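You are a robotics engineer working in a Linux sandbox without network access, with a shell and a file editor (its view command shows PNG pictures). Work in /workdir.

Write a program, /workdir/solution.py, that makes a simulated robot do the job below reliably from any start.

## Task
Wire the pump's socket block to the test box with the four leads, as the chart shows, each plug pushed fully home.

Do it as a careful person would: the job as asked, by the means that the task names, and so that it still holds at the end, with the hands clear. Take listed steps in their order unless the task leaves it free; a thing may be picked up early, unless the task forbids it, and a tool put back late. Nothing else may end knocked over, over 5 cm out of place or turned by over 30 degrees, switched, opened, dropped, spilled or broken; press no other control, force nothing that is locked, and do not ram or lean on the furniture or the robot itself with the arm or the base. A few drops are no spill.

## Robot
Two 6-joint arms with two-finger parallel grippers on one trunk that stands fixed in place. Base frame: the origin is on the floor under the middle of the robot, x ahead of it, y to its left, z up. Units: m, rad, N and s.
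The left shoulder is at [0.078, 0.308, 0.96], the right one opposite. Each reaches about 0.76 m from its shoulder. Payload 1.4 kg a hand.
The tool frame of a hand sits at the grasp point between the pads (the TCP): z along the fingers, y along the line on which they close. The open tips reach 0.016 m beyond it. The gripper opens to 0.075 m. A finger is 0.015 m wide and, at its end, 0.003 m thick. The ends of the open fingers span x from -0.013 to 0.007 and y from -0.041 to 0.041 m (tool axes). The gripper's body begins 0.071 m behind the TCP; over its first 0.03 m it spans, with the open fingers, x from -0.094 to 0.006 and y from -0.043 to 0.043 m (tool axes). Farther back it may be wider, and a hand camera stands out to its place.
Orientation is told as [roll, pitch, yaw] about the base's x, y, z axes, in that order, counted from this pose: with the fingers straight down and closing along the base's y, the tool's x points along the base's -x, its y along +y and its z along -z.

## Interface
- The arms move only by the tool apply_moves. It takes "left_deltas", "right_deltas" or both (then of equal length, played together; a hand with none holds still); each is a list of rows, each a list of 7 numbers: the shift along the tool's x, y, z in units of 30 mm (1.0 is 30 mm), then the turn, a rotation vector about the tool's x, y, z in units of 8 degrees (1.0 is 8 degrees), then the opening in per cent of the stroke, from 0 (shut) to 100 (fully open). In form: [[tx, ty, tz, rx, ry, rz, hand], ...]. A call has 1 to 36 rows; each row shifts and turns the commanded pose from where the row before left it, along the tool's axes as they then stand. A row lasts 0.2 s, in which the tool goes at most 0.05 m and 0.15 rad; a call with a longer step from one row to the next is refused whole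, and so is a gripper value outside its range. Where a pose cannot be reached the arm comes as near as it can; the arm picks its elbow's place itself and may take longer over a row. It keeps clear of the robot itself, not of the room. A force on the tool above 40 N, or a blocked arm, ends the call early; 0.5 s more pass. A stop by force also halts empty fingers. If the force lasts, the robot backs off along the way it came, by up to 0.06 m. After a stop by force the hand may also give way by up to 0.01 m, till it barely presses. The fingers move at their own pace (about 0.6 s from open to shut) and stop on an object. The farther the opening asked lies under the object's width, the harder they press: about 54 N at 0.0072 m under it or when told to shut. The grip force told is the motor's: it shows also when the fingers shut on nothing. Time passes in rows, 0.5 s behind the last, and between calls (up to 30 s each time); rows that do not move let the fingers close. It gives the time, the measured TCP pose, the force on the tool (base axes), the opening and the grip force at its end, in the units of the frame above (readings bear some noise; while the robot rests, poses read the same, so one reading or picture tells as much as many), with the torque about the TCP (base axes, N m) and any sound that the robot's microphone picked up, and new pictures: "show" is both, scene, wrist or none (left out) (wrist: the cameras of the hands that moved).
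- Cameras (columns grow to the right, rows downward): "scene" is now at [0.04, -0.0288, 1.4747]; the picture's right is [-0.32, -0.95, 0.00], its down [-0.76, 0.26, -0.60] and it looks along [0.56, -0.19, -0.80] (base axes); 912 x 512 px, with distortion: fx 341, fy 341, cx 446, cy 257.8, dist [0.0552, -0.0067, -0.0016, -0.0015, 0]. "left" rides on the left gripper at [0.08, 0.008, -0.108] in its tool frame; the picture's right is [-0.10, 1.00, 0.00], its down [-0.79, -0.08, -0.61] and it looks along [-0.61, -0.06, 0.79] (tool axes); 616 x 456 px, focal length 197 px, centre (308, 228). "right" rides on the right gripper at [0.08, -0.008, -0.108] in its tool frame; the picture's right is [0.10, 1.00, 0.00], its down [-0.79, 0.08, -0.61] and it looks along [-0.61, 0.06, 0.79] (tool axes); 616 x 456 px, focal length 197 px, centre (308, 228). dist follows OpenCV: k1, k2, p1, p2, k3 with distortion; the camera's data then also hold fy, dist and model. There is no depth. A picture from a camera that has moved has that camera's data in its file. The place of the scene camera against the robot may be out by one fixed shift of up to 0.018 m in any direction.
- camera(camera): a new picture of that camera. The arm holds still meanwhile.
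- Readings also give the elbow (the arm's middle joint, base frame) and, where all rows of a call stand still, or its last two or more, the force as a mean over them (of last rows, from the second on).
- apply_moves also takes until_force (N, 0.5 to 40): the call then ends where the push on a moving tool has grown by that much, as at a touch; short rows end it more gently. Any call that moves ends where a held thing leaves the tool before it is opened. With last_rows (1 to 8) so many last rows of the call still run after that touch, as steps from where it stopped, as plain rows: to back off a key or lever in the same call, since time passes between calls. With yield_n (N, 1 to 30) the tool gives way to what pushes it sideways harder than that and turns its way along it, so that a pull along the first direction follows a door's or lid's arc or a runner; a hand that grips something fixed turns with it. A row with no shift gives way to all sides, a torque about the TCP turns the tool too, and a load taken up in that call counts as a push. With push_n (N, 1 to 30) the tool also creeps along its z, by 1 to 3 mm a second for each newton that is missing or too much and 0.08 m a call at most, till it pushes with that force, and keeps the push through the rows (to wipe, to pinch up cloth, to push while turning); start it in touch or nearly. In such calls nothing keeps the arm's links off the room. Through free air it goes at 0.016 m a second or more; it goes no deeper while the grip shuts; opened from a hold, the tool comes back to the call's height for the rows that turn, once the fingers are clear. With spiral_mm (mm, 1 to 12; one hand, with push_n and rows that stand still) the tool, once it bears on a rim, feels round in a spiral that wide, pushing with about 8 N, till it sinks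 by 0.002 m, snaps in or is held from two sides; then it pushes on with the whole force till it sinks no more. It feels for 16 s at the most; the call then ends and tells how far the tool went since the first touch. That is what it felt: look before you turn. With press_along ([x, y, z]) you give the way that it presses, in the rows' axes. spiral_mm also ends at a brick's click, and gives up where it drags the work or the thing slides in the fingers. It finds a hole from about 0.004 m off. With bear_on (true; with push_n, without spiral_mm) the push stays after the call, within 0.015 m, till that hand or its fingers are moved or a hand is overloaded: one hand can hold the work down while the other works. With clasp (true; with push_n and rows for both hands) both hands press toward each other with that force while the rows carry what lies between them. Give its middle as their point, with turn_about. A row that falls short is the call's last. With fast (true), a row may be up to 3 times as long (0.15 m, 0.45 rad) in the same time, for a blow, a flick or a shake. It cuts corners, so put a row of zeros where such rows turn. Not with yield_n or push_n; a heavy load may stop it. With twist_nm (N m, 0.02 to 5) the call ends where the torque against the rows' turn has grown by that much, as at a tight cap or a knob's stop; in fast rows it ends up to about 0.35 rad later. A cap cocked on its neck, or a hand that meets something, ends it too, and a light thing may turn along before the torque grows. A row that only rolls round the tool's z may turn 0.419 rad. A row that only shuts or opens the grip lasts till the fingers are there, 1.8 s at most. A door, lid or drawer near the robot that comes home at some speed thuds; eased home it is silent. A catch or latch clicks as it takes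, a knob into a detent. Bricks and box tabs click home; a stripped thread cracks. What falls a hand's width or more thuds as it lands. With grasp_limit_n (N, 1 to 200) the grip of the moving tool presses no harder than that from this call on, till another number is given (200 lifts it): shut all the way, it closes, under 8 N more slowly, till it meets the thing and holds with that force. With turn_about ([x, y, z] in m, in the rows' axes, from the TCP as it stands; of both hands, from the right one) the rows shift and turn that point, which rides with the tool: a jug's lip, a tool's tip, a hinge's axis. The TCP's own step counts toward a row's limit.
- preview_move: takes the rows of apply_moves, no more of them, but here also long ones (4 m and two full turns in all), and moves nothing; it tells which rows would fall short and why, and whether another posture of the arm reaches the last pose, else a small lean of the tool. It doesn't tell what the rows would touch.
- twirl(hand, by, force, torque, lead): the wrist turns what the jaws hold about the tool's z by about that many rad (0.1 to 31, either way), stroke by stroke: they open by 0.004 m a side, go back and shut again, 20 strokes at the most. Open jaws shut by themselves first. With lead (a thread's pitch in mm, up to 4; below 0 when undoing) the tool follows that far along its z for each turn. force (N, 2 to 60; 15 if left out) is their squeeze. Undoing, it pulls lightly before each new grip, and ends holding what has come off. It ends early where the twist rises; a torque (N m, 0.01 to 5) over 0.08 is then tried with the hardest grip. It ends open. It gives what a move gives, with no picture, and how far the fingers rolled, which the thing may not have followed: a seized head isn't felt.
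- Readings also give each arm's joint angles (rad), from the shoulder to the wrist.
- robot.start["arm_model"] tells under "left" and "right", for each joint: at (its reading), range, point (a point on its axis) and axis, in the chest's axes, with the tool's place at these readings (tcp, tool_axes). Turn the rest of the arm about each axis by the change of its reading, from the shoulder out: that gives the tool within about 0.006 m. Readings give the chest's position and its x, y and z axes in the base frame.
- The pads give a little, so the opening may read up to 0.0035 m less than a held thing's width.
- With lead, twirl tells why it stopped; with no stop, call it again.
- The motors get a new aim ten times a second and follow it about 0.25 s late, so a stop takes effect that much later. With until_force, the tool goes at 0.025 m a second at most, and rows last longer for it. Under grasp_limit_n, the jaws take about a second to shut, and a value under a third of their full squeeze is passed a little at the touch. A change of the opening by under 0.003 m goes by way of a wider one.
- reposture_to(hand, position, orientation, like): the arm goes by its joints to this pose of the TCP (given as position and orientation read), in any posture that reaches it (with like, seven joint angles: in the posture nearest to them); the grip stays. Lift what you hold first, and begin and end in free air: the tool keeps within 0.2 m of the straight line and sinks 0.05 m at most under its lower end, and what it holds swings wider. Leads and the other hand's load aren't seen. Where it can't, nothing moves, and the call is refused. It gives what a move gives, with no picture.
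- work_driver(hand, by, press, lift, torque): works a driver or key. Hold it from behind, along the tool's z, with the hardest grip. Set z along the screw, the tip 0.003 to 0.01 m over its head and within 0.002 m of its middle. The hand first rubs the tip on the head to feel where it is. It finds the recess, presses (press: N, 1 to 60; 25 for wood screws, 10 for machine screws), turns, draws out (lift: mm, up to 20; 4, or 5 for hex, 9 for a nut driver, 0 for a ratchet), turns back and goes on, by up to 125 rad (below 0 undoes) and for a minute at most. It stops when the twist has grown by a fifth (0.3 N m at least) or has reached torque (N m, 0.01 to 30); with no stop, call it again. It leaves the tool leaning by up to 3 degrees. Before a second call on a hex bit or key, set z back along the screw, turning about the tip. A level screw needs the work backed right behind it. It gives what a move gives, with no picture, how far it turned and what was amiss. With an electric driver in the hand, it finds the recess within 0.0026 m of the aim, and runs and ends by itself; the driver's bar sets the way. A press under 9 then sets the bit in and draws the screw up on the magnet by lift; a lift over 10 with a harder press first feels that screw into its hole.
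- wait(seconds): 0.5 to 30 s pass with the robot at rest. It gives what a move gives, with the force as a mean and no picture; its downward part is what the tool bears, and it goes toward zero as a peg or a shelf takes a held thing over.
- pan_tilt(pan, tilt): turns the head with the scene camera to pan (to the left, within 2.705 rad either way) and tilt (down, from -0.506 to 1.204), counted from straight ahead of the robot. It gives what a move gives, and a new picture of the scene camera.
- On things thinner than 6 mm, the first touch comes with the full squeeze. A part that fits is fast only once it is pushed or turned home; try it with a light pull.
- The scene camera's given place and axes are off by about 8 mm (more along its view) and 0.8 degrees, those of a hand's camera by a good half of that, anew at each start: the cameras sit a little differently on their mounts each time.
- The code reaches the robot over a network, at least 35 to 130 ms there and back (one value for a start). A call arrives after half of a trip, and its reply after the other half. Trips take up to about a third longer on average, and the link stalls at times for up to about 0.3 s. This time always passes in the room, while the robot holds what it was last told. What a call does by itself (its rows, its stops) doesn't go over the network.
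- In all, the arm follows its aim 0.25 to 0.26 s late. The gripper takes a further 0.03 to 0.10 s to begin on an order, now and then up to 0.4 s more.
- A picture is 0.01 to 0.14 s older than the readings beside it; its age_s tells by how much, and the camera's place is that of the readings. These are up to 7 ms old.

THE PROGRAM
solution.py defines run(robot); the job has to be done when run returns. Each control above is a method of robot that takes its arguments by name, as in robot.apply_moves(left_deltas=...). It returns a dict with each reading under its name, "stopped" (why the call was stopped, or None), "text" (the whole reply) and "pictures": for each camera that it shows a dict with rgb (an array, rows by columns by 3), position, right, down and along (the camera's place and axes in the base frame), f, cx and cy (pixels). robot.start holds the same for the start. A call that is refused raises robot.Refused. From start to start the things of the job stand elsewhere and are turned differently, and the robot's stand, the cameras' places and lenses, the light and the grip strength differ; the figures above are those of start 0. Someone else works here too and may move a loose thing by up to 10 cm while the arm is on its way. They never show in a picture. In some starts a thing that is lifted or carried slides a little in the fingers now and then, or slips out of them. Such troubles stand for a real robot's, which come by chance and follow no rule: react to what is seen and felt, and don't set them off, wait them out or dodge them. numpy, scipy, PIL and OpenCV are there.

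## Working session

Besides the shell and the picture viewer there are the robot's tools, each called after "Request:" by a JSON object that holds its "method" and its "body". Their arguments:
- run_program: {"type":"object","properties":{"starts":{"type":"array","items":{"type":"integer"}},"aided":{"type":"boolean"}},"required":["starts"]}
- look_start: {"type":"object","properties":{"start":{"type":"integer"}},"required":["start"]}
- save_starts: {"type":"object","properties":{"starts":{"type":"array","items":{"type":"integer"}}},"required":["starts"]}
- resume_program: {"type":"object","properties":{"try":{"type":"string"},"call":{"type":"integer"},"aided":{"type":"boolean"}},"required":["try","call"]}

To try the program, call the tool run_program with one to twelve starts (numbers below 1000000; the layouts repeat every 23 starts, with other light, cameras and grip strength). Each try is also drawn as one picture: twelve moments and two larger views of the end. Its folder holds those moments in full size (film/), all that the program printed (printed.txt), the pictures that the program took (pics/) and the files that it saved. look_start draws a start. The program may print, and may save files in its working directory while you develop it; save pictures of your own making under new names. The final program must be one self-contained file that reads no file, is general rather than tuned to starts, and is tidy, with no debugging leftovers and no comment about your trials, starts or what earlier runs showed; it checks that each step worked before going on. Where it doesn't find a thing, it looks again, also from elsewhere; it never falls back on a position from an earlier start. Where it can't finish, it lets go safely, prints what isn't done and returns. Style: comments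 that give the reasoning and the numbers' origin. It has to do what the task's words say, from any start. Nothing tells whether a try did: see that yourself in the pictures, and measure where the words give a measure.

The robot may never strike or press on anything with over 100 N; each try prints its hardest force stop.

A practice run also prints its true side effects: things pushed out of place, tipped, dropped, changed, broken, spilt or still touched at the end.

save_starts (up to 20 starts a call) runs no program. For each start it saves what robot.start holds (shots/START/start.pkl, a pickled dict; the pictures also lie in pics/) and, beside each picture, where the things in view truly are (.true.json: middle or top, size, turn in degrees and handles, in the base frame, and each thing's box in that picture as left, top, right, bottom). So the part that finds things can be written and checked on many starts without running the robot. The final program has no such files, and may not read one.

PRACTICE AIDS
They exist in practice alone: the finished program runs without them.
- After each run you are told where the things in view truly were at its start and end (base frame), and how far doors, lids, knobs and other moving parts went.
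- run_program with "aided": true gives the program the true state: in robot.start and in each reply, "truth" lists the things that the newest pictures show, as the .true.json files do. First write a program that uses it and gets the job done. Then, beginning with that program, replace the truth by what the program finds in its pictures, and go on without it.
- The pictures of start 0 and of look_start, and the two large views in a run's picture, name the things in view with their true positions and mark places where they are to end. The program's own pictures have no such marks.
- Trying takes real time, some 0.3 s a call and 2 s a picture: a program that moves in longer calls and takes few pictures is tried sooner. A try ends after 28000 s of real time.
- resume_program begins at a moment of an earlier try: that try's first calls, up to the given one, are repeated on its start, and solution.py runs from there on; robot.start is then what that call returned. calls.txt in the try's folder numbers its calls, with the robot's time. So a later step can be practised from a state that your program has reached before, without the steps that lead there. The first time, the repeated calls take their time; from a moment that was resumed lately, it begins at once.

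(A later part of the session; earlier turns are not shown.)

```bash
cd /workdir; cat src/a_geom.py src/b_room.py src/c_arm.py
```

```text
from itertools import product, zip_longest

import numpy as np
import cv2
from scipy.optimize import least_squares, minimize
from scipy.spatial.transform import Rotation
from scipy.special import expit

MM = 0.001
UP = np.array([0.0, 0.0, 1.0])
inv, norm, rad = np.linalg.inv, np.linalg.norm, np.radians


def turn(vector):
    """Rotation matrix of a rotation vector."""
    return cv2.Rodrigues(np.asarray(vector, float))[0]


def turn_vector(matrix):
    return Rotation.from_matrix(matrix).as_rotvec()


def unit(v):
    return v / np.linalg.norm(v)


def frame(rotation, position):
    """A pose as a 4 x 4 matrix."""
    pose = np.eye(4)
    pose[:3, :3], pose[:3, 3] = rotation, position
    return pose


def framed(axes, position):
    """A pose from three rounded axes."""
    return frame(Rotation.from_matrix(np.transpose(axes)).as_matrix(), position)


def carry(pose, points):
    """Points given in a frame, seen from the frame in which its pose is given."""
    return np.asarray(points) @ pose[:3, :3].T + pose[:3, 3]


def shifted(pose, x=0.0, y=0.0, z=0.0):
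    return frame(pose[:3, :3], pose[:3, 3] + [x, y, z])


def nudged(pose, step):
    """The pose shifted by step[:3] and turned about its own origin by step[3:]."""
    return frame(turn(step[3:]) @ pose[:3, :3], pose[:3, 3] + step[:3])


def gap(pose, goal):
    """The step that nudges pose onto goal."""
    return np.r_[goal[:3, 3] - pose[:3, 3], turn_vector(goal[:3, :3] @ pose[:3, :3].T)]


def along(heading):
    return np.stack(np.broadcast_arrays(np.cos(heading), np.sin(heading), 0.0), -1)


def heading_of(pose):
    """Where a plug or a hand points on the bench, from the way its y axis lies."""
    return np.arctan2(-pose[0, 1], pose[1, 1])


def softened(misses):
    """Misses, in units of their noise, such that outliers pull less in a least-squares fit."""
    return (misses / (1 + (misses / 2) ** 2) ** 0.25).ravel()


def cover(corners, pixels, blur):
    """How far the convex outline round the corners covers each pixel, from 0 to 1."""
    outline = corners[cv2.convexHull(corners.astype(np.float32), returnPoints=False)[:, 0]]
    outward = (np.roll(outline, -1, 0) - outline)[:, ::-1] * [1, -1]
    outward /= norm(outward, axis=1, keepdims=True) + 1e-9
    return expit(-(outward @ pixels.T - (outward * outline).sum(1, keepdims=True)).max(0) / blur)


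class View:
    """A picture with its lens and the place from which it was taken."""

    def __init__(self, picture):
        self.rgb = picture["rgb"]
        self.pose = framed([picture["right"], picture["down"], picture["along"]], picture["position"])
        self.focal = np.array([picture["f"], picture.get("fy", picture["f"])])
        self.centre = np.array([picture["cx"], picture["cy"]]) - 0.5
        self.dist = np.array(picture.get("dist", np.zeros(5)), float)

    def pixels(self, points, pose=None):
        """Where points appear; what is behind or far beside the lens goes off the picture."""
        pose = self.pose if pose is None else pose
        local = (np.asarray(points) - pose[:3, 3]) @ pose[:3, :3]
        depth = np.maximum(local[..., 2], 1e-4)
        x, y = local[..., 0] / depth, local[..., 1] / depth
        if self.dist.any():
            k1, k2, p1, p2, k3 = self.dist
            r2 = np.minimum(x * x + y * y, 4.0)
            radial = 1 + r2 * (k1 + r2 * (k2 + r2 * k3))
            x, y = (x * radial + 2 * p1 * x * y + p2 * (r2 + 2 * x * x),
                    y * radial + 2 * p2 * x * y + p1 * (r2 + 2 * y * y))
        return np.clip(np.stack([x, y], -1) * self.focal + self.centre, -3000, 3000)

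    def sample(self, image, points):
        """The image's values at a grid of points in the room; zero off the picture."""
        at = self.pixels(points).astype(np.float32)
        return cv2.remap(image, at[..., 0], at[..., 1], cv2.INTER_LINEAR)


# ---------------------------------------------------------------- what stands on the bench
BENCH = BENCH_Z - SOCKET_Z  # the bench top in the panel frame
BENCH_EDGE = -0.228
# Boxes round the fixed things in the panel frame, measured on pictures: x from, to, y from, to, top.
FIXTURES = np.array([[0.000, 0.048, -0.165, 0.030, 0.040],    # socket block
                     [0.000, 0.073, -0.440, -0.190, 0.080],   # test box
                     [0.040, 0.110, -0.190, 0.000, 0.000],    # wires behind the block
                     [0.100, 0.290, -0.255, 0.060, -0.024],   # the pump's board
                     [0.120, 0.270, -0.200, 0.060, 0.200],    # pump
                     [0.070, 0.500, -0.410, -0.390, -0.034],  # mains cable
                     [0.300, 0.500, -0.330, 0.080, 0.400],    # chart
                     [0.400, 0.500, -1.000, 1.000, 0.060]])   # back board


def hand_balls(width):
    """Balls (x, y, z, radius in tool axes) along the edges of fingers and body, on the camera and on the wrist."""
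    balls = [(0.08, 0.0, -0.108, 0.032)] + [(-0.044, 0.0, z, 0.045) for z in (-0.14, -0.18, -0.22)]
    for z, front, half in ((0.016, -0.002, width / 2 + 0.003), (-0.004, -0.023, width / 2 + 0.007),
                           (-0.024, -0.044, width / 2 + 0.011), (-0.044, -0.065, width / 2 + 0.018),
                           (-0.071, -0.094, max(0.043, width / 2 + 0.02)), (-0.101, -0.094, 0.043)):
        balls += [(x, y, z, 0.0) for x in np.linspace(front, 0.007, 5) for y in (-half, 0.0, half)]
    return np.array(balls)


def distance(points, boxes):
    """How far each point is from the nearest box; below zero inside one."""
    x, y, z = np.transpose(points)[:, :, None]
    out = np.array([np.maximum(boxes[:, 0] - x, x - boxes[:, 1]), np.maximum(boxes[:, 2] - y, y - boxes[:, 3]), z - boxes[:, 4]])
    return (norm(np.maximum(out, 0), axis=0) + np.minimum(out.max(0), 0)).min(1)


def clearance(pose, balls, boxes):
    """The least distance between the balls of a hand and the boxes."""
    return (distance(carry(pose, balls[:, :3]), boxes) - balls[:, 3]).min()


def between(pose, goals, pace):
    """Poses along straight lines through the goals, at most pace apart."""
    path = []
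    for goal in goals:
        step = gap(pose, goal)
        count = int(np.ceil(max(norm(step[:3]) / pace, norm(step[3:]) / min(0.12, 4 * pace), 1)))
        path += [nudged(pose, step * i / count) for i in range(1, count + 1)]
        pose = goal
    return path


# ---------------------------------------------------------------- the arms
FINGERS_DOWN = np.diag([-1.0, 1.0, -1.0])
JOINTS = [0, 1, 3, 4, 5, 6]  # the third of the seven readings is a dummy
STROKE = 0.075
PLAY = np.array([0.003, 0.001, 0.001, 0.001, 0.002, 0.0])  # a link trails its motor's reading by this (rad)
# Friction holds a joint this far (rad) behind its command; the shoulder by more for each m that the wrist is out.
FRICTION, SHOULDER_FRICTION = np.array([0.0035, 0.003, 0.0155, 0.0155, 0.015, 0.012]) + PLAY, 0.049
STIFFNESS = np.array([80.0, 80.0, 80.0, 10.0, 10.0, 10.0])  # N m per rad of lag
SAG = np.array([0.0, 0.025, 0.025, 0.11, 0.17, 0.0])  # unread give, in rad per m of the hand's lever about the joint
TIPS = np.array([0.003, 0.0, 0.012])  # between the fingertips, in tool axes
HEEL = np.array([0.009, 0.0, 0.018])  # the corner of the fingertips that meets the bench
WRIST, SPAN = np.array([-0.044, 0.0, -0.166]), 0.63  # where the last two axes meet, and its farthest from the shoulder


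def hand_axes(heading, tilt, roll=0.0):
    """Tool axes with the fingers leaning forward by tilt, rolled about the level heading."""
    return turn([0, 0, heading]) @ turn([roll, 0, 0]) @ turn([0, -tilt, 0]) @ FINGERS_DOWN


def finger(side, width):
    """Corners of the last 40 mm of a finger in tool axes: a wedge, as the hand's camera shows it."""
    return np.array([[x * MM, side * (width / 2 + (y + 0.2) * MM), z * MM]
                     for z, xs, thick in ((16, (-2.3, 7), 3), (-24, (-43.5, 7.7), 10)) for x in xs for y in (0, thick)])


class Chain:
    """The kinematics of one arm."""

    def __init__(self, model, chest):
        self.rest = np.array(model["at"])[JOINTS]
        self.low, self.high = np.array(model["range"])[JOINTS].T
        self.points = carry(chest, np.array(model["point"])[JOINTS])
        self.axes = np.array([unit(chest[:3, :3] @ a) for a in np.array(model["axis"])[JOINTS]])
        self.tool = chest @ framed(model["tool_axes"], model["tcp"])

    def forward(self, angles):
        """The tool's pose and its Jacobian (shift of the TCP, then turn, in base axes)."""
        pose, points, axes = np.eye(4), [], []
        for point, axis, angle in zip(self.points, self.axes, angles - self.rest):
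            points.append(carry(pose, point))
            axes.append(pose[:3, :3] @ axis)
            rotation = turn(axis * angle)
            pose = pose @ frame(rotation, point - rotation @ point)
        pose = pose @ self.tool
        return pose, np.r_[np.cross(axes, pose[:3, 3] - np.array(points)).T, np.transpose(axes)]

    def torques(self, angles, force, point):
        """The joints' torques from a force (base axes) at a point of the tool."""
        pose, jacobian = self.forward(angles)
        return jacobian.T @ np.r_[force, np.cross(pose[:3, :3] @ point, force)]

    def friction(self, angles):
        return FRICTION + SHOULDER_FRICTION * self.torques(angles, -UP, WRIST) * [0, 1, 0, 0, 0, 0]

    def sag(self, angles):
        return SAG * self.torques(angles, -UP, [0, 0, -0.14])

    def inverse(self, goal, angles):
        """Joint angles for a pose, and whether they reach it."""
        weight = np.array([1, 1, 1, 0.2, 0.2, 0.2])
        for _ in range(40):
            pose, jacobian = self.forward(angles)
            miss, jacobian = gap(pose, goal) * weight, jacobian * weight[:, None]
            if norm(miss) < 5e-5:
                break
            step = jacobian.T @ np.linalg.solve(jacobian @ jacobian.T + 1e-5 * np.eye(6), miss)
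            angles = np.clip(angles + step * min(1, 0.4 / np.abs(step).max()), self.low, self.high)
        return angles, norm(miss) < 1e-3


class Arm:
    """One arm with its camera. Poses are true ones in the panel frame, commands are in the robot's terms."""

    def __init__(self, robot, side):
        self.robot, self.side, self.sign = robot, side, 1 if side == "left" else -1
        start = robot.start
        self.chain = Chain(start["arm_model"][side], framed(start["chest axes"], start["chest position"]))
        self.base, self.offsets, self.trim = np.eye(4), np.zeros(6), np.eye(4)
        self.command, self.bias, self.heard, self.other = None, np.zeros(6), "", None
        self.take(start)
        self.mount = inv(self.reading) @ View(start["pictures"][side]).pose
        self.opening, self.cargo = STROKE, np.zeros((0, 4))
        self.sightings, self.fitted = [], np.zeros(15)

    def take(self, reply):
        self.reply = reply
        self.heard += "".join(line for line in reply["text"].splitlines() if line.startswith("heard"))
        axes = Rotation.from_euler("xyz", reply[self.side + "_orientation"]).as_matrix() @ FINGERS_DOWN
        self.reading = frame(axes, reply[self.side + "_position"])
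        if self.command is None or reply["stopped"]:  # a stop puts both arms' commands about where their tools are
            self.command, self.load = self.reading, np.zeros(6)
        motors = self.chain.inverse(self.reading, np.array(reply[self.side + "_joint angles"])[JOINTS])[0]
        lead = self.chain.inverse(self.command, motors)[0] - motors - self.bias
        self.angles = motors - PLAY * np.clip(2 * lead / self.chain.friction(motors), -1, 1)
        self.width = reply[self.side + "_width"]

    def place(self, angles):
        return self.trim @ self.base @ self.chain.forward(angles + self.offsets + self.chain.sag(angles))[0]

    @property
    def pose(self):
        return self.place(self.angles)

    def solve(self, goal, angles):
        angles, reached = self.chain.inverse(inv(self.trim @ self.base) @ goal, angles + self.offsets)
        return angles - self.offsets - self.chain.sag(angles - self.offsets), reached

    def posture(self, goal, bend=0.6):
        """Joint angles for a pose with some travel to spare, or None; the elbow is straight at 0.43 rad."""
        wrist = carry(inv(self.base) @ goal, WRIST) - self.chain.points[0]
        if norm(wrist) > SPAN:
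            return None
        swing = -np.arctan2(wrist[1], wrist[0])
        angles, reached = self.solve(goal, np.array([swing, 0.6, 1.8, 0.3, 1.57, swing + heading_of(goal)]))
        spare = np.minimum(angles - self.chain.low, self.chain.high - angles).min()
        return angles if reached and angles[2] > bend and spare > 0.08 else None

    def rows(self, commands, most=(0.049, 0.145)):
        """The rows of apply_moves that lead from the present command through these, each within most (m, rad)."""
        rows, pose = [], self.command
        for command in commands:
            leap = gap(pose, command)
            for left in range(int(max(norm(leap[:3]) / most[0], norm(leap[3:]) / most[1])), -1, -1):
                following = nudged(pose, gap(pose, command) / (left + 1))
                step = inv(pose) @ following
                rows.append([*(step[:3, 3] / 0.03), *(turn_vector(step[:3, :3]) / rad(8)), 100 * self.opening / STROKE])
                pose = following
        return np.array(rows).tolist()

    def reaches(self, commands):
        outline = self.rows(commands[::-1 - len(commands) // 30][::-1], (1.0, 3.0))
        return "short" not in self.robot.preview_move(**{self.side + "_deltas": outline})["text"]

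    def send(self, commands, load):
        """Runs commands, and tells whether they all ran. load is the lag that the last one holds in store."""
        for first in range(0, len(commands), 24):
            batch = commands[first:first + 24]
            rows = self.rows(batch)
            self.command, self.load = batch[-1], load
            for row in range(0, len(rows), 36):
                self.take(self.robot.apply_moves(**{self.side + "_deltas": rows[row:row + 36]}))
                if self.reply["stopped"]:
                    self.other.take(self.reply)
                    return False
                if "out of reach" in self.reply["text"]:
                    self.regain()
                    return False
        return True

    def regain(self):
        """A row that falls short leaves the command unknown; a move by the joints to where the tool is sets it anew."""
        position, orientation, like = (self.reply[self.side + name] for name in ("_position", "_orientation", "_joint angles"))
        self.command = None
        try:
            self.take(self.robot.reposture_to(hand=self.side, position=position, orientation=orientation, like=like))
        except self.robot.Refused:
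            self.take(self.reply)

    def routes(self, goal, boxes):
        """Ways to goal that stay clear of the boxes, the lowest first, as lists of poses.

        They run straight in the joints, so all of a way is within reach, and slowly near a box.
        """
        balls, last = np.r_[hand_balls(max(self.opening, self.width)), self.cargo], self.posture(goal)
        if last is None:
            return
        least = min(0.012, *(clearance(pose, balls, boxes) - 0.003 for pose in (self.pose, goal)))
        top = max(self.pose[2, 3], goal[2, 3])
        for rise, back in [(None, 0), *product((0.0, 0.03, 0.07, 0.12), (0.0, 0.06, 0.12, -0.06))]:
            corners = [] if rise is None else [shifted(pose, x=-back, z=top + rise - pose[2, 3]) for pose in (self.pose, goal)]
            knots = [self.angles, *(angles for angles in map(self.posture, corners) if angles is not None), last]
            path, room = [], least
            for angles, end in zip(knots, knots[1:]):
                while room >= least and np.abs(end - angles).max() > 1e-6:
                    angles = angles + (end - angles) * min(1, np.clip(1.5 * room, 0.025, 0.08) / np.abs(end - angles).max())
                    path.append(self.place(angles))
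                    room = clearance(path[-1], balls, boxes)
            if room >= least:
                yield path or [goal]

    def travel(self, goal, boxes, pace=0.049):
        """Goes to goal through free air, and tells whether it got there. A lasting miss is learned as a bias."""
        for path in self.routes(goal, boxes):
            commands = self.plan(path, pace, np.zeros(6))
            if self.reaches(commands):
                arrived = self.send(commands, np.zeros(6))
                if arrived:
                    self.bias = np.clip(self.bias + 0.4 * (self.solve(goal, self.angles)[0] - self.angles), -0.03, 0.03)
                return arrived
        return False

    def plan(self, goals, pace, load):
        """Commands that lead the tool along straight lines through the goals, ahead of friction and by load more.

        A joint that goes on keeps the lead that it has now. One that turns back starts with too
        little, so that small corrections close in from one side.
        """
        angles, commands, friction = self.angles, [], self.chain.friction(self.angles)
        lead = self.chain.inverse(self.command, angles + self.load)[0] - angles - self.bias - self.load
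        lead, mark = np.clip(lead, -friction - 0.012, friction + 0.012), angles
        path = between(self.pose, goals, pace)
        path += path[-1:] * (int(np.abs(load - self.load).max() / 0.04) - len(path))
        for i, pose in enumerate(path, 1):
            angles = self.solve(pose, angles)[0]
            way, friction = np.sign(angles - mark) * (np.abs(angles - mark) > 0.001), self.chain.friction(angles)
            extra = (np.maximum(lead * way, 0.75 * friction) - friction) * np.exp(-np.abs(angles - mark) / 0.1)
            lead, mark = np.where(way == 0, [lead, mark], [way * (friction + extra), angles])
            commands.append(self.chain.forward(angles + lead + self.bias + self.load + (load - self.load) * i / len(path))[0])
        return commands + commands[-1:]

    def move(self, *goals, pace=0.01, push=(0.0, 0.0, 0.0), at=(0.0, 0.0, 0.0)):
        """Goes straight through the goals and ends with a push (N) at a point in tool axes.

        The joints are springs. To push without turning the hand, each is led by the lag that its
        share of the force needs.
        """
        angles = self.solve(goals[-1], self.angles)[0] + self.offsets
        load = self.chain.torques(angles, self.base[:3, :3].T @ push, at) / STIFFNESS
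        commands = self.plan(goals, pace, load)
        small = max(norm(gap(self.command, command)[:3]) for command in commands) < 0.025
        return (small or self.reaches(commands)) and self.send(commands, load)

    def settle(self, goal, within):
        """Goes to a nearby goal in free air, and makes up what friction leaves over, to within (m, by axis)."""
        for _ in range(4):
            if not self.move(goal):
                return False
            step = gap(self.pose, goal)
            if (np.abs(step[:3] @ turn([0, 0, heading_of(goal)])) < within).all() and norm(step[3:]) < 0.03:
                break
        return True

    def grip(self, opening):
        self.opening = opening
        return self.send([self.command], self.load)

    def look(self):
        view = View(self.robot.camera(camera=self.side)["pictures"][self.side])
        view.pose = self.pose @ self.mount
        return view

    def find_mount(self, view):
        """Sets the camera's place on the hand from the outlines of the fingertips against the bench."""
        green = view.rgb[..., 1].astype(float) - view.rgb[..., 0]
        step = np.zeros(6)
        for radius, blur in ((30, 3), (16, 1), (16, 0.5)):
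            disc = np.mgrid[-radius:radius + 1, -radius:radius + 1].reshape(2, -1).T
            windows = []
            for side in (1, -1):
                tip = view.pixels([0.003, side * (self.width / 2 + 0.002), 0.009], nudged(self.mount, step))
                pixels = disc[norm(disc, axis=1) < radius] + tip.round().astype(int)
                values = green[pixels[:, 1], pixels[:, 0]]
                low, high = np.percentile(values, [3, 70])
                windows.append((finger(side, self.width), pixels, 1 - np.clip((values - low) / (high - low), 0, 1.1)))

            def misfit(x):
                misses = [(cover(view.pixels(corners, nudged(self.mount, x)), pixels, blur) - seen) / 0.3
                          for corners, pixels, seen in windows]
                return np.concatenate([*misses, x[:3] / 0.005, x[3:] / 0.008])

            fit = least_squares(misfit, step, x_scale=0.005, diff_step=1e-3, max_nfev=15)
            step = fit.x
        return nudged(self.mount, step), 0.3 * np.sqrt(np.mean(fit.fun ** 2))

    def calibrate(self, base, mount):
        """Fits the base's place, the joints' offsets and the camera's turn to all sightings of the panel.

        The fingertips fix the camera's mount but for a small turn about them.
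        """
        spread = np.r_[0.03, 0.03, 0.008, 0.01, 0.015, 0.04, [0.04] * 6, [0.008] * 3]
        bent = [angles + self.chain.sag(angles) for angles, *_ in self.sightings]

        def misfit(x):
            self.base, self.offsets = nudged(base, x[:6]), x[6:12]
            self.mount = frame(turn(x[12:]), TIPS - turn(x[12:]) @ TIPS) @ mount
            misses = [x / spread]
            for angles, (_, view, model, seen) in zip(bent, self.sightings):
                miss = view.pixels(model, self.base @ self.chain.forward(angles + self.offsets)[0] @ self.mount) - seen
                # Play in the joints shifts a whole picture by half a pixel; a landmark's own noise is less.
                misses += [softened(miss.mean(0) / 0.5), softened((miss - miss.mean(0)) / 0.15)]
            return np.concatenate(misses)

        self.fitted = least_squares(misfit, self.fitted, x_scale=spread, method="lm").x
        return np.sqrt(np.mean(misfit(self.fitted) ** 2))
```

```bash
cd /workdir; cat src/b_panel.py src/c_leads.py dev.py main.py lib.py build.sh
```

```text
# ---------------------------------------------------------------- the socket panel
# The pump's block and the test box stand side by side with their faces in one plane.
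# Panel frame: origin in the EARTH socket, x into the sockets, y to the left, z up.
# Figures are measured on straightened close-ups, in mm to the right of EARTH and above it.
BENCH_Z, SOCKET_Z = 0.740, 0.785
SOCKETS = {"EARTH": 0, "U": 45, "V": 90, "Z": 135,
           "L": 215, "N": 255, "PE": 295, "8 uF": 335, "12 uF": 375, "16 uF": 415}
RING_RADIUS, HOLE_RADIUS = 9.4, 2.4
# The print on the faces, a landmark a line: its middle's height, its size, its letters and their edges.
PRINT = [(20.7, 7.8, "EARTH", (-17.7, -11.4, -10.8, -3.2, -2.8, 4.2, 4.2, 10.4, 10.9, 17.6)),
         (20.7, 14.8, "U", (38.2, 51.2)), (20.7, 14.8, "V", (83.0, 96.8)), (20.7, 14.8, "Z", (129.0, 141.0)),
         (20.7, 14.8, "L", (209.5, 221.0)), (20.7, 14.8, "N", (248.0, 261.0)),
         (20.7, 14.8, "PE", (281.8, 293.6, 296.2, 308.3)),
         (20.6, 11.8, "8uF", (317.3, 326.0, 332.3, 340.6, 342.8, 351.6)),
         (20.5, 9.6, "12uF", (357.5, 364.2, 364.8, 371.5, 376.3, 383.0, 384.6, 392.0)),
         (20.5, 9.6, "16uF", (397.5, 404.2, 404.8, 411.5, 416.3, 423.0, 424.6, 432.0)),
         (-28.1, 14.8, "PU", (38.2, 50.0, 52.3, 65.0)), (-28.1, 14.8, "MP", (67.5, 82.4, 85.3, 97.0)),
         (-28.3, 14.4, "TE", (263.2, 275.2, 277.0, 288.7)), (-28.3, 14.4, "ST", (290.3, 302.5, 303.4, 315.3)),
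         (-28.3, 14.4, "BOX", (322.8, 335.0, 336.6, 351.0, 352.2, 365.8)),
         (57.0, 14.4, "ISO", (316.8, 320.0, 322.0, 334.5, 336.0, 350.2)),
         (57.0, 14.4, "TED", (378.0, 390.0, 391.0, 402.7, 405.0, 417.5))]
# Pen strokes of each letter, as digit pairs on a grid from 0 to 8, left to right and bottom to top.
STROKES = {"U": "08 02 20 60 82 88", "V": "08 40 88", "Z": "08 88 00 80", "L": "08 00 80",
           "N": "00 08 80 88", "P": "00 08 68 87 85 53 03", "E": "88 08 04 74 04 00 80",
           "M": "00 08 40 88 80", "T": "08 88 48 40", "S": "87 58 28 06 15 73 82 60 30 01",
           "B": "00 08 58 76 54 04 54 82 60 00", "O": "30 02 06 38 58 86 82 50 30",
           "X": "00 88 44 08 80", "I": "40 48", "D": "00 08 48 86 82 40 00", "A": "00 48 80 72 12",
           "R": "00 08 68 86 54 04 44 80", "H": "00 08 04 84 88 80", "F": "88 08 04 74 04 00",
           "u": "06 01 30 82 86 80", "1": "06 48 40 00 80", "2": "06 28 68 86 00 80",
           "6": "77 48 16 02 30 60 82 65 04", "8": "44 06 28 68 86 44 02 20 60 82 44"}
SHEET_LEFT, SHEET_TOP, SHEET_SIZE = -70, 100, (550, 180)


def panel_point(right, up=0.0, out=0.0):
    """Panel coordinates (m) of a place given in mm to the right, up and out of the faces."""
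    return np.stack(np.broadcast_arrays(-out * MM, -right * MM, up * MM), -1).astype(float)


def draw_faces(scale):
    """The bright print of the faces, with scale pixels a mm, and the boxes round its landmarks."""
    fine = 8
    sheet = np.zeros((SHEET_SIZE[1] * fine, SHEET_SIZE[0] * fine), np.uint8)

    def at(right, up):
        return round((right - SHEET_LEFT) * fine - 0.5), round((SHEET_TOP - up) * fine - 0.5)

    marks = []
    for right in SOCKETS.values():
        cv2.circle(sheet, at(right, 0), round(RING_RADIUS * fine), 255, -1)
        cv2.circle(sheet, at(right, 0), round(HOLE_RADIUS * fine), 0, -1)
        marks.append((right - 12, right + 12, -12, 11.5))
    for middle, size, letters, edges in PRINT:
        pen = 0.185 * size
        for letter, left, right in zip(letters, edges[::2], edges[1::2]):
            line = [at(left + pen / 2 + int(a) / 8 * (right - left - pen), middle + (int(b) / 8 - 0.5) * (size - pen))
                    for a, b in STROKES[letter].split()]
            cv2.polylines(sheet, [np.array(line)], False, 255, round(pen * fine))
        marks.append((edges[0] - 1.5, edges[-1] + 1.5, middle - 9.5, middle + 9.5))
    size = (round(SHEET_SIZE[0] * scale), round(SHEET_SIZE[1] * scale))
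    return cv2.resize(sheet, size, interpolation=cv2.INTER_AREA).astype(np.float32), marks


def peak(scores):
    """The best score of a match and its (column, row), refined by a parabola."""
    row, column = np.unravel_index(np.argmax(scores), scores.shape)
    if not (0 < row < scores.shape[0] - 1 and 0 < column < scores.shape[1] - 1):
        return 0.0, np.array([column, row], float)
    spot = [index + 0.5 * (a - c) / min(a - 2 * b + c, -1e-9) for index, (a, b, c) in
            ((column, scores[row, column - 1:column + 2]), (row, scores[row - 1:row + 2, column]))]
    return scores[row, column], np.array(spot)


class Faces:
    """Finds a camera's place against the panel from the rings and the print."""
    SCALE = 2

    def __init__(self):
        sheet, self.marks = draw_faces(self.SCALE)
        self.sheet = cv2.GaussianBlur(sheet, (0, 0), 0.8 * self.SCALE)
        rows, columns = np.indices(sheet.shape)
        self.grid = panel_point(SHEET_LEFT + (columns + 0.5) / self.SCALE, SHEET_TOP - (rows + 0.5) / self.SCALE)
        self.filled = {}  # the sockets that hold a plug, with its colour

    def straighten(self, view, pose):
        at = view.pixels(self.grid, pose).astype(np.float32)
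        # White and yellow print is bright in red; the faces and the green bench are dark in it.
        return cv2.remap(view.rgb[..., 0].astype(np.float32), at[..., 0], at[..., 1], cv2.INTER_CUBIC)

    def matches(self, flat, reach, least):
        """For each landmark, its scores over all shifts up to reach (mm)."""
        n = round(reach * self.SCALE)
        for (left, right, bottom, top), socket in zip_longest(self.marks, SOCKETS):
            c0, c1 = (round((v - SHEET_LEFT) * self.SCALE) for v in (left, right))
            r0, r1 = (round((SHEET_TOP - v) * self.SCALE) for v in (top, bottom))
            window = flat[r0 - n:r1 + n, c0 - n:c1 + n]
            scores = cv2.matchTemplate(window, self.sheet[r0:r1, c0:c1], cv2.TM_CCOEFF_NORMED)
            if socket not in self.filled and window.std() > 5 and scores.max() > least:
                yield self.grid[r0:r1, c0:c1].mean((0, 1)), scores

    def locate(self, view, shift, tilt):
        """The camera's pose in the panel frame, the landmarks that agree with it, and their pixels.

        shift (m) and tilt (rad) tell how far view.pose may be out.
        """
        nothing = view.pose, np.zeros((0, 3)), np.zeros((0, 2))
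        reach = min(30, round(3 * shift / MM))
        maps = [s for _, s in self.matches(self.straighten(view, view.pose), reach, 0.6)]
        if len(maps) < 3:
            return nothing
        # The shift that most landmarks vote for; the slack lets them differ by perspective.
        votes = sum(cv2.GaussianBlur(cv2.dilate(np.maximum(s - 0.5, 0), np.ones((11, 11))), (0, 0), 3) for s in maps)
        column, row = peak(votes)[1] / self.SCALE - reach
        step = np.r_[-panel_point(column, -row), 0, 0, 0]
        for reach in (8, 4, 2.5):
            pose = nudged(view.pose, step)
            model, seen = [], []
            for middle, scores in self.matches(self.straighten(view, pose), reach, 0.7):
                score, spot = peak(scores)
                column, row = spot / self.SCALE - reach
                if score > (0.9 if abs(middle[2]) < 0.005 else 0.8) - 0.02 * (reach - 2.5):
                    model.append(middle)
                    seen.append(view.pixels(middle + panel_point(column, -row), pose))
            if len(model) < 3:
                return nothing
            model, seen = np.array(model), np.array(seen)

            def misfit(x, noise=0.2 * reach / 2.5):
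                return np.r_[softened((view.pixels(model, nudged(view.pose, x)) - seen) / noise), x[:3] / shift, x[3:] / tilt]

            step = least_squares(misfit, step, x_scale=0.01).x
        pose = nudged(view.pose, step)
        agree = norm(view.pixels(model, pose) - seen, axis=1) < 0.7
        return pose, model[agree], seen[agree]

    def search(self, view):
        """The panel's pose on the bench as a distant view shows it, and how well it matches."""
        sheet = cv2.GaussianBlur(self.sheet, (0, 0), 1.5 * self.SCALE)[130:280:4, 80:1020:4]
        model = self.grid[130:280:4, 80:1020:4]
        red = view.rgb[..., 0].astype(np.float32)

        def placed(x):
            return frame(turn([0, 0, x[2]]), [x[0], x[1], SOCKET_Z])

        rows, columns = np.indices((110, 620))
        wall = panel_point(2.0 * columns - 620, 110 - 2.0 * rows)
        found = []
        for ahead in np.arange(0.40, 0.66, 0.05):
            for heading in np.radians(np.arange(-24, 25, 3)):
                plane = placed([ahead, 0, heading])
                scores = cv2.matchTemplate(view.sample(red, carry(plane, wall)), sheet, cv2.TM_CCOEFF_NORMED)
                row, column = np.unravel_index(np.argmax(scores), scores.shape)
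                middle = panel_point(200.0)
                ray = carry(plane, wall[row, column] - model[0, 0] + middle) - view.pose[:3, 3]
                spot = view.pose[:3, 3] + ray * (SOCKET_Z - view.pose[2, 3]) / ray[2] - plane[:3, :3] @ middle
                found.append((scores[row, column], spot[0], spot[1], heading))

        def mismatch(x):
            return -cv2.matchTemplate(view.sample(red, carry(placed(x), model)), sheet, cv2.TM_CCOEFF_NORMED)[0, 0]

        first = np.array(max(found)[1:])
        simplex = first + np.r_[[np.zeros(3)], np.diag([0.004, 0.004, 0.02])]
        best = minimize(mismatch, first, method="Nelder-Mead", options={"initial_simplex": simplex, "xatol": 2e-4})
        return placed(best.x), -best.fun


# ---------------------------------------------------------------- seeing the leads
# Each colour in the plane of (red - green, blue - green), after dividing by the bench's own colour:
# its direction and tolerance (deg), and its strength in a pixel that is half lead and half bench.
TINTS = {"red": (2, 16, 0.75), "yellow": (-36, 22, 0.55), "blue": (96, 35, 0.45), "green": (-144, 40, 0.24)}
# A plug along its own x, from the barrel's middle: barrel, sleeve, first bit of cable (from, to, radius).
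PLUG_PARTS = np.array([[-18, 18, 7], [-28, -18, 3.75], [-36, -28, 2.4]]) * MM
PLUG_RADIUS, PLUG_TIP, CABLE_RADIUS = 0.007, 0.034, 0.0024
RING = np.array([[0, np.cos(a), np.sin(a)] for a in np.arange(12) * np.pi / 6])
PLUG_RINGS = np.array([np.r_[RING * radius + [back, 0, 0], RING * radius + [front, 0, 0]] for back, front, radius in PLUG_PARTS])
CELL, MAP_REACH = 0.0015, 0.42


def lying(x, y, heading, radius=PLUG_RADIUS):
    """The pose of a plug or a piece of cable that lies on the bench."""
    return frame(turn([0, 0, heading]), [x, y, BENCH + radius])


def plug_cover(view, pose, pixels, blur):
    return np.max([cover(part, pixels, blur) for part in view.pixels(carry(pose, PLUG_RINGS))], axis=0)


def plug_stencils():
    """For every 15 degrees of heading, a kernel that favours a barrel with a cable behind and nothing around."""
    rows, columns = (np.indices((71, 71)) - 35) * CELL / MM
    for heading in rad(np.arange(0, 360, 15)):
        x = rows * np.cos(heading) + columns * np.sin(heading)
        y = np.abs(columns * np.cos(heading) - rows * np.sin(heading))
        zones = [(1.0, (np.abs(x) < 17) & (y > 3) & (y < 6.5)), (0.3, (x > -40) & (x < -22) & (y < 2.5)),
                 (-0.4, (np.abs(x) < 20) & (y > 12) & (y < 16)), (-0.5, (x > 30) & (x < 44) & (y < 6))]
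        yield heading, sum(weight * zone / zone.sum() for weight, zone in zones).astype(np.float32)


STENCILS = list(plug_stencils())


class Sight:
    """What a picture shows of the leads: for each colour an image from 0 to 1, and the same as a map of the bench."""

    def __init__(self, view, seated):
        self.view = view
        rgb = cv2.GaussianBlur(view.rgb.astype(np.float32), (0, 0), 0.6)
        red, green, blue = rgb.transpose(2, 0, 1)
        bench = np.median(rgb[(green > 1.25 * red) & (green > 1.1 * blue) & (green > 45)], axis=0).astype(np.float32)
        red, green, blue = (rgb / bench).transpose(2, 0, 1)
        chroma = (red - green + 1j * (blue - green)) / ((red + green + blue) / 3 + 0.15)
        self.images = {}
        for colour, (direction, tolerance, half) in TINTS.items():
            astray = np.angle(chroma * np.exp(-1j * rad(direction))) / rad(tolerance)
            strength = np.clip(0.5 + (np.abs(chroma) / half - 1) / 1.3, 0, 1)
            self.images[colour] = (strength * np.clip(1.5 * (1 - astray ** 2), 0, 1)).astype(np.float32)
        # The dark faces mirror the bench in the green lead's tint, but are far dimmer.
        self.images["green"] *= np.clip((green - 0.35) / 0.2, 0, 1)
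        self.bench = np.clip(2 - np.abs(chroma) / 0.14, 0, 1) * np.clip((green - 0.3) / 0.2, 0, 1)

        eye = view.pose[:3, 3]
        self.corner = np.array([BENCH_EDGE, eye[1] - MAP_REACH])
        rows, columns = np.indices((round(0.58 / CELL), round(2 * MAP_REACH / CELL)))
        grid = np.dstack([self.corner[0] + rows * CELL, self.corner[1] + columns * CELL, np.full(rows.shape, BENCH + 0.005)])
        at = view.pixels(grid).astype(np.float32)
        self.known = np.uint8((norm(grid - eye, axis=2) < 0.5) & (np.abs(at - view.centre) < view.centre).all(2))
        tall = [np.array(list(product(box[:2], box[2:4], (BENCH, box[4])))) for box in FIXTURES if box[4] > BENCH + 0.015]
        for corners in tall + [carry(plug, 1.2 * PLUG_RINGS.reshape(-1, 3)) for plug in seated]:
            stretch = (eye[2] - BENCH - 0.005) / np.maximum(eye[2] - corners[:, 2:], 0.003)
            self.blank(self.known, eye + (corners - eye) * stretch)
        self.maps = {colour: cv2.remap(image, at[..., 0], at[..., 1], cv2.INTER_LINEAR) * self.known
                     for colour, image in self.images.items()}

    def blank(self, chart, points):
        """Clears a map within the outline round some points."""
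        cells = (points[:, :2] - self.corner)[:, ::-1] / CELL
        cv2.fillConvexPoly(chart, cv2.convexHull(cells.round().astype(np.int32)), 0)

    def at(self, chart, points):
        """A map's values at a two-dimensional array of points."""
        cells = ((points[..., :2] - self.corner) / CELL).astype(np.float32)
        return cv2.remap(chart, cells[..., 1], cells[..., 0], cv2.INTER_LINEAR)

    def fit(self, colour, placed, spread):
        """Fits a plug's outline to the picture. placed(x) is its pose, spread that of x round zero.

        Returns x and how well outline and colour agree, from 0 to 1. What is neither this colour
        nor the bench may hide the plug, and counts for little.
        """
        x, image = np.zeros(len(spread)), self.images[colour]
        for blur, margin in ((1.2, 7), (0.5, 3)):
            near = np.zeros(image.shape, np.uint8)
            for part in self.view.pixels(carry(placed(x), PLUG_RINGS)):
                cv2.fillConvexPoly(near, cv2.convexHull(part.round().astype(np.int32)), 1)
            rows, columns = np.nonzero(cv2.dilate(near, np.ones((2 * margin + 1,) * 2)))
            if not 60 < len(rows) < 20000:
                return x, 0.0
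            pixels, seen = np.c_[columns, rows].astype(float), image[rows, columns]
            weight = np.clip(seen + self.bench[rows, columns], 0.3, 1)

            def misfit(x):
                return np.r_[weight * (plug_cover(self.view, placed(x * spread), pixels, blur) - seen), 0.5 * x]

            x = least_squares(misfit, x / spread + 1e-3, max_nfev=7, xtol=2e-3).x * spread
        model = plug_cover(self.view, placed(x), pixels, blur)
        return x, weight @ np.minimum(model, seen) / (weight @ np.maximum(model, seen))

    def plugs(self, colour):
        """The plugs of a colour that lie on the bench, as (agreement, pose), the clearest first."""
        scores = np.array([cv2.filter2D(self.maps[colour], -1, stencil) for _, stencil in STENCILS])
        best, found = scores.max(0), []
        for _ in range(4):
            row, column = np.unravel_index(np.argmax(best), best.shape)
            if best[row, column] < 0.45:
                break
            first = np.r_[self.corner + CELL * np.array([row, column]), STENCILS[scores[:, row, column].argmax()][0]]
            step, agreement = self.fit(colour, lambda x: lying(*(first + x)), np.array([0.005, 0.005, 0.3]))
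            pose = lying(*(first + step))
            found.append((agreement, pose))
            self.blank(best, carry(pose, [[x, y, 0] for x in (-0.05, 0.03) for y in (-0.009, 0.009)]))
            cv2.circle(best, (int(column), int(row)), 5, 0, -1)
        found.sort(key=lambda item: -item[0])
        return [(agreement, pose) for i, (agreement, pose) in enumerate(found)
                if not any((np.abs(carry(inv(other), pose[:3, 3])[:2]) < [0.034, 0.009]).all() for _, other in found[:i])]

    def trace(self, colour, plug):
        """Poses every 10 mm along the cable from a plug's sleeve on, each with its x toward that plug."""
        point, heading, line = carry(plug, [-0.028, 0, 0]), heading_of(plug) + np.pi, []
        turns = rad(np.arange(-45, 46, 3))
        for _ in range(38):
            rays = point + np.linspace(0.004, 0.022, 7)[:, None, None] * along(heading + turns)
            strength = self.at(self.maps[colour], rays).mean(0) * (1 - 0.25 * turns ** 2)
            if strength.max() < 0.18:
                break
            weights = np.maximum(strength - 0.85 * strength.max(), 0)
            heading += turns @ weights / weights.sum()
            point = point + 0.01 * along(heading)
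            line.append(lying(*point[:2], heading + np.pi, CABLE_RADIUS))
        return line

    def crowding(self, hand, half, plug):
        """From 0 to 1, how much lies where the fingers are to come down beside a thing of that half width."""
        x, y = np.meshgrid(np.linspace(-0.008, 0.008, 5), half + np.array([0.003, 0.006, 0.009, 0.012]))
        ground = lying(*carry(hand, HEEL)[:2], heading_of(hand), 0.003)
        worst = 0.0
        for side in (1, -1):
            points = carry(ground, np.dstack([x, side * y, 0 * x]))
            leads = np.max([self.view.sample(image, points) for image in self.images.values()], axis=0)
            if plug is not None:
                own = plug_cover(self.view, plug, self.view.pixels(points).reshape(-1, 2), 1.0)
                leads = leads * (own.reshape(x.shape) < 0.15)
            worst = max(worst, (leads * [[1.0], [1.0], [0.7], [0.3]]).max(0).mean())
        return worst


import pickle as _pk
np.set_printoptions(precision=1,suppress=True,linewidth=200)
D=np.radians; K6=np.r_[[1000]*3,[57.3]*3]
class Spy:
    def __init__(s,robot):
        s._r=robot; s.start=robot.start; s.Refused=robot.Refused; s.n=0; s.truth=[]
        s.f=open('log.pkl','wb'); _pk.dump(('start',{},robot.start),s.f); globals()['SPY']=s
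    def __getattr__(s,name):
        def call(**kw):
            r=getattr(s._r,name)(**kw); s.n+=1
            if r.get('truth'): s.truth=r['truth']
            extra=[l for l in r['text'].split('\n') if name=='apply_moves' and (not any(l.startswith(p) for p in('time','left','right','chest','head','stops so')) or 'reach' in l)]
            if extra: note('      !',[l[:150] for l in extra])
            _pk.dump((name,kw,{k:v for k,v in r.items() if k!='pictures'}),s.f); s.f.flush(); return r
        return call
def note(*a):
    with open('notes.txt','a') as f: print(SPY.n,*a,file=f)
def st(A,tag,goal=None):
    note(tag,'pos',A.pose[:3,3]*1000,'cmd-pos',gap(A.reading,A.command)*K6,'' if goal is None else f'goal-pos {gap(A.pose,goal)*K6}','F',np.array(A.reply[A.side+'_wrist_force']),'w',A.width)
def true_plugs(colour,y0):
    return [(np.array(t['centre'])-[.491,y0,.785]-.008*along(D(t['yaw']+90)),D(t['yaw']+90),t['tilt']) for t in SPY.truth if t['name']==colour+' plug']
def pp(pose): return '(%.0f,%.0f,%.0f h%.0f)'%(*(pose[:3,3]*1000),np.degrees(heading_of(pose)))
def _true(colour):
    if 'y0' not in SPY.__dict__: SPY.y0=np.mean([inv(a.base)[1,3] for a in JOB.arms])
    return true_plugs(colour,SPY.y0)
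def tp(colour): return ' '.join('(%.0f,%.0f,%.0f h%.0f t%d)'%(*(c*1000),np.degrees((h+np.pi)%(2*np.pi)-np.pi),t) for c,h,t in _true(colour))
def in_hand(arm,colour):
    T=_true(colour)
    if not T: return ''
    p=(arm.pose@HELD)[:3,3]; c,h,t=min(T,key=lambda x:norm(x[0]-p))
    return '(%.1f,%.1f,%.1f t%d) rel (%.1f,%.1f,%.1f)'%(*(c*1000),t,*((c-p)*1000))
def keep(view,tag,arm):
    with open('shots.pkl','ab') as f: _pk.dump((SPY.n,tag,arm.side,view.__dict__,arm.pose,dict(JOB.faces.filled),SPY.truth),f)
    return view
def run(robot):
    work(Spy(robot))
import os; os.environ["OMP_NUM_THREADS"]="1"; os.environ["OPENBLAS_NUM_THREADS"]="1"
import glob,pickle,json,time,os,sys
for _f in sorted(glob.glob('/workdir/src/[a-y]_*.py')): exec(compile(open(_f).read(),_f,'exec'))
from mont import mont
np.set_printoptions(precision=2,suppress=True,linewidth=170)
def load(run):
    f=open(glob.glob(f'/workdir/runs/{run}*/log.pkl')[0],'rb'); L=[]
    while True:
        try: L.append(pickle.load(f))
        except EOFError: return L
def up(rgb): return rgb[::-1,::-1,::-1].copy()
def crop(im,x,y,w,h,k): return cv2.resize(im[y:y+h,x:x+w],None,fx=k,fy=k,interpolation=cv2.INTER_CUBIC)
def label(im,t): cv2.putText(im,str(t),(5,22),0,.7,(0,0,255),2); return im
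def shots(run):
    out=[]
    for side,tag,vd,pose,w,truth,ib in pickle.load(open(glob.glob(f'/workdir/runs/{run}*/shots.pkl')[0],'rb')):
        v=View.__new__(View); v.__dict__=vd; out.append((side,tag,v,pose,w,truth,ib))
    return out
def boxes_on(im,v,B=None):
    for b in (FIXTURES if B is None else B):
        c=np.array([[x,y,z] for x in b[:2] for y in b[2:4] for z in (BENCH,b[4])])
        for i in range(8):
            for j in (1,2,4):
                if not i&j:
                    p=np.linspace(c[i],c[i|j],20); p=p[((p-v.pose[:3,3])@v.pose[:3,2])>.03]
                    if len(p)>1: cv2.polylines(im,[(v.pixels(p)*16).astype(np.int32)],False,(255,0,255),1,cv2.LINE_AA,4)
    return im
def kept(run):
    f=open(glob.glob(f'/workdir/runs/{run}*/shots.pkl')[0],'rb'); out=[]
    while True:
        try: n,tag,side,vd,pose,filled,truth=pickle.load(f)
        except EOFError: return out
        v=View.__new__(View); v.__dict__=vd; out.append((n,tag,side,v,pose,filled,truth))
def grid(ims,cols,name='v/a.png'):
    h,w=ims[0].shape[:2]; ims=ims+[np.zeros_like(ims[0])]*(-len(ims)%cols)
    cv2.imwrite(name,np.vstack([np.hstack(ims[i:i+cols]) for i in range(0,len(ims),cols)]))
#!/bin/bash
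cd /workdir; cat src/[a-y]_*.py dev.py $1 > solution.py; python3 -c "import solution"
```

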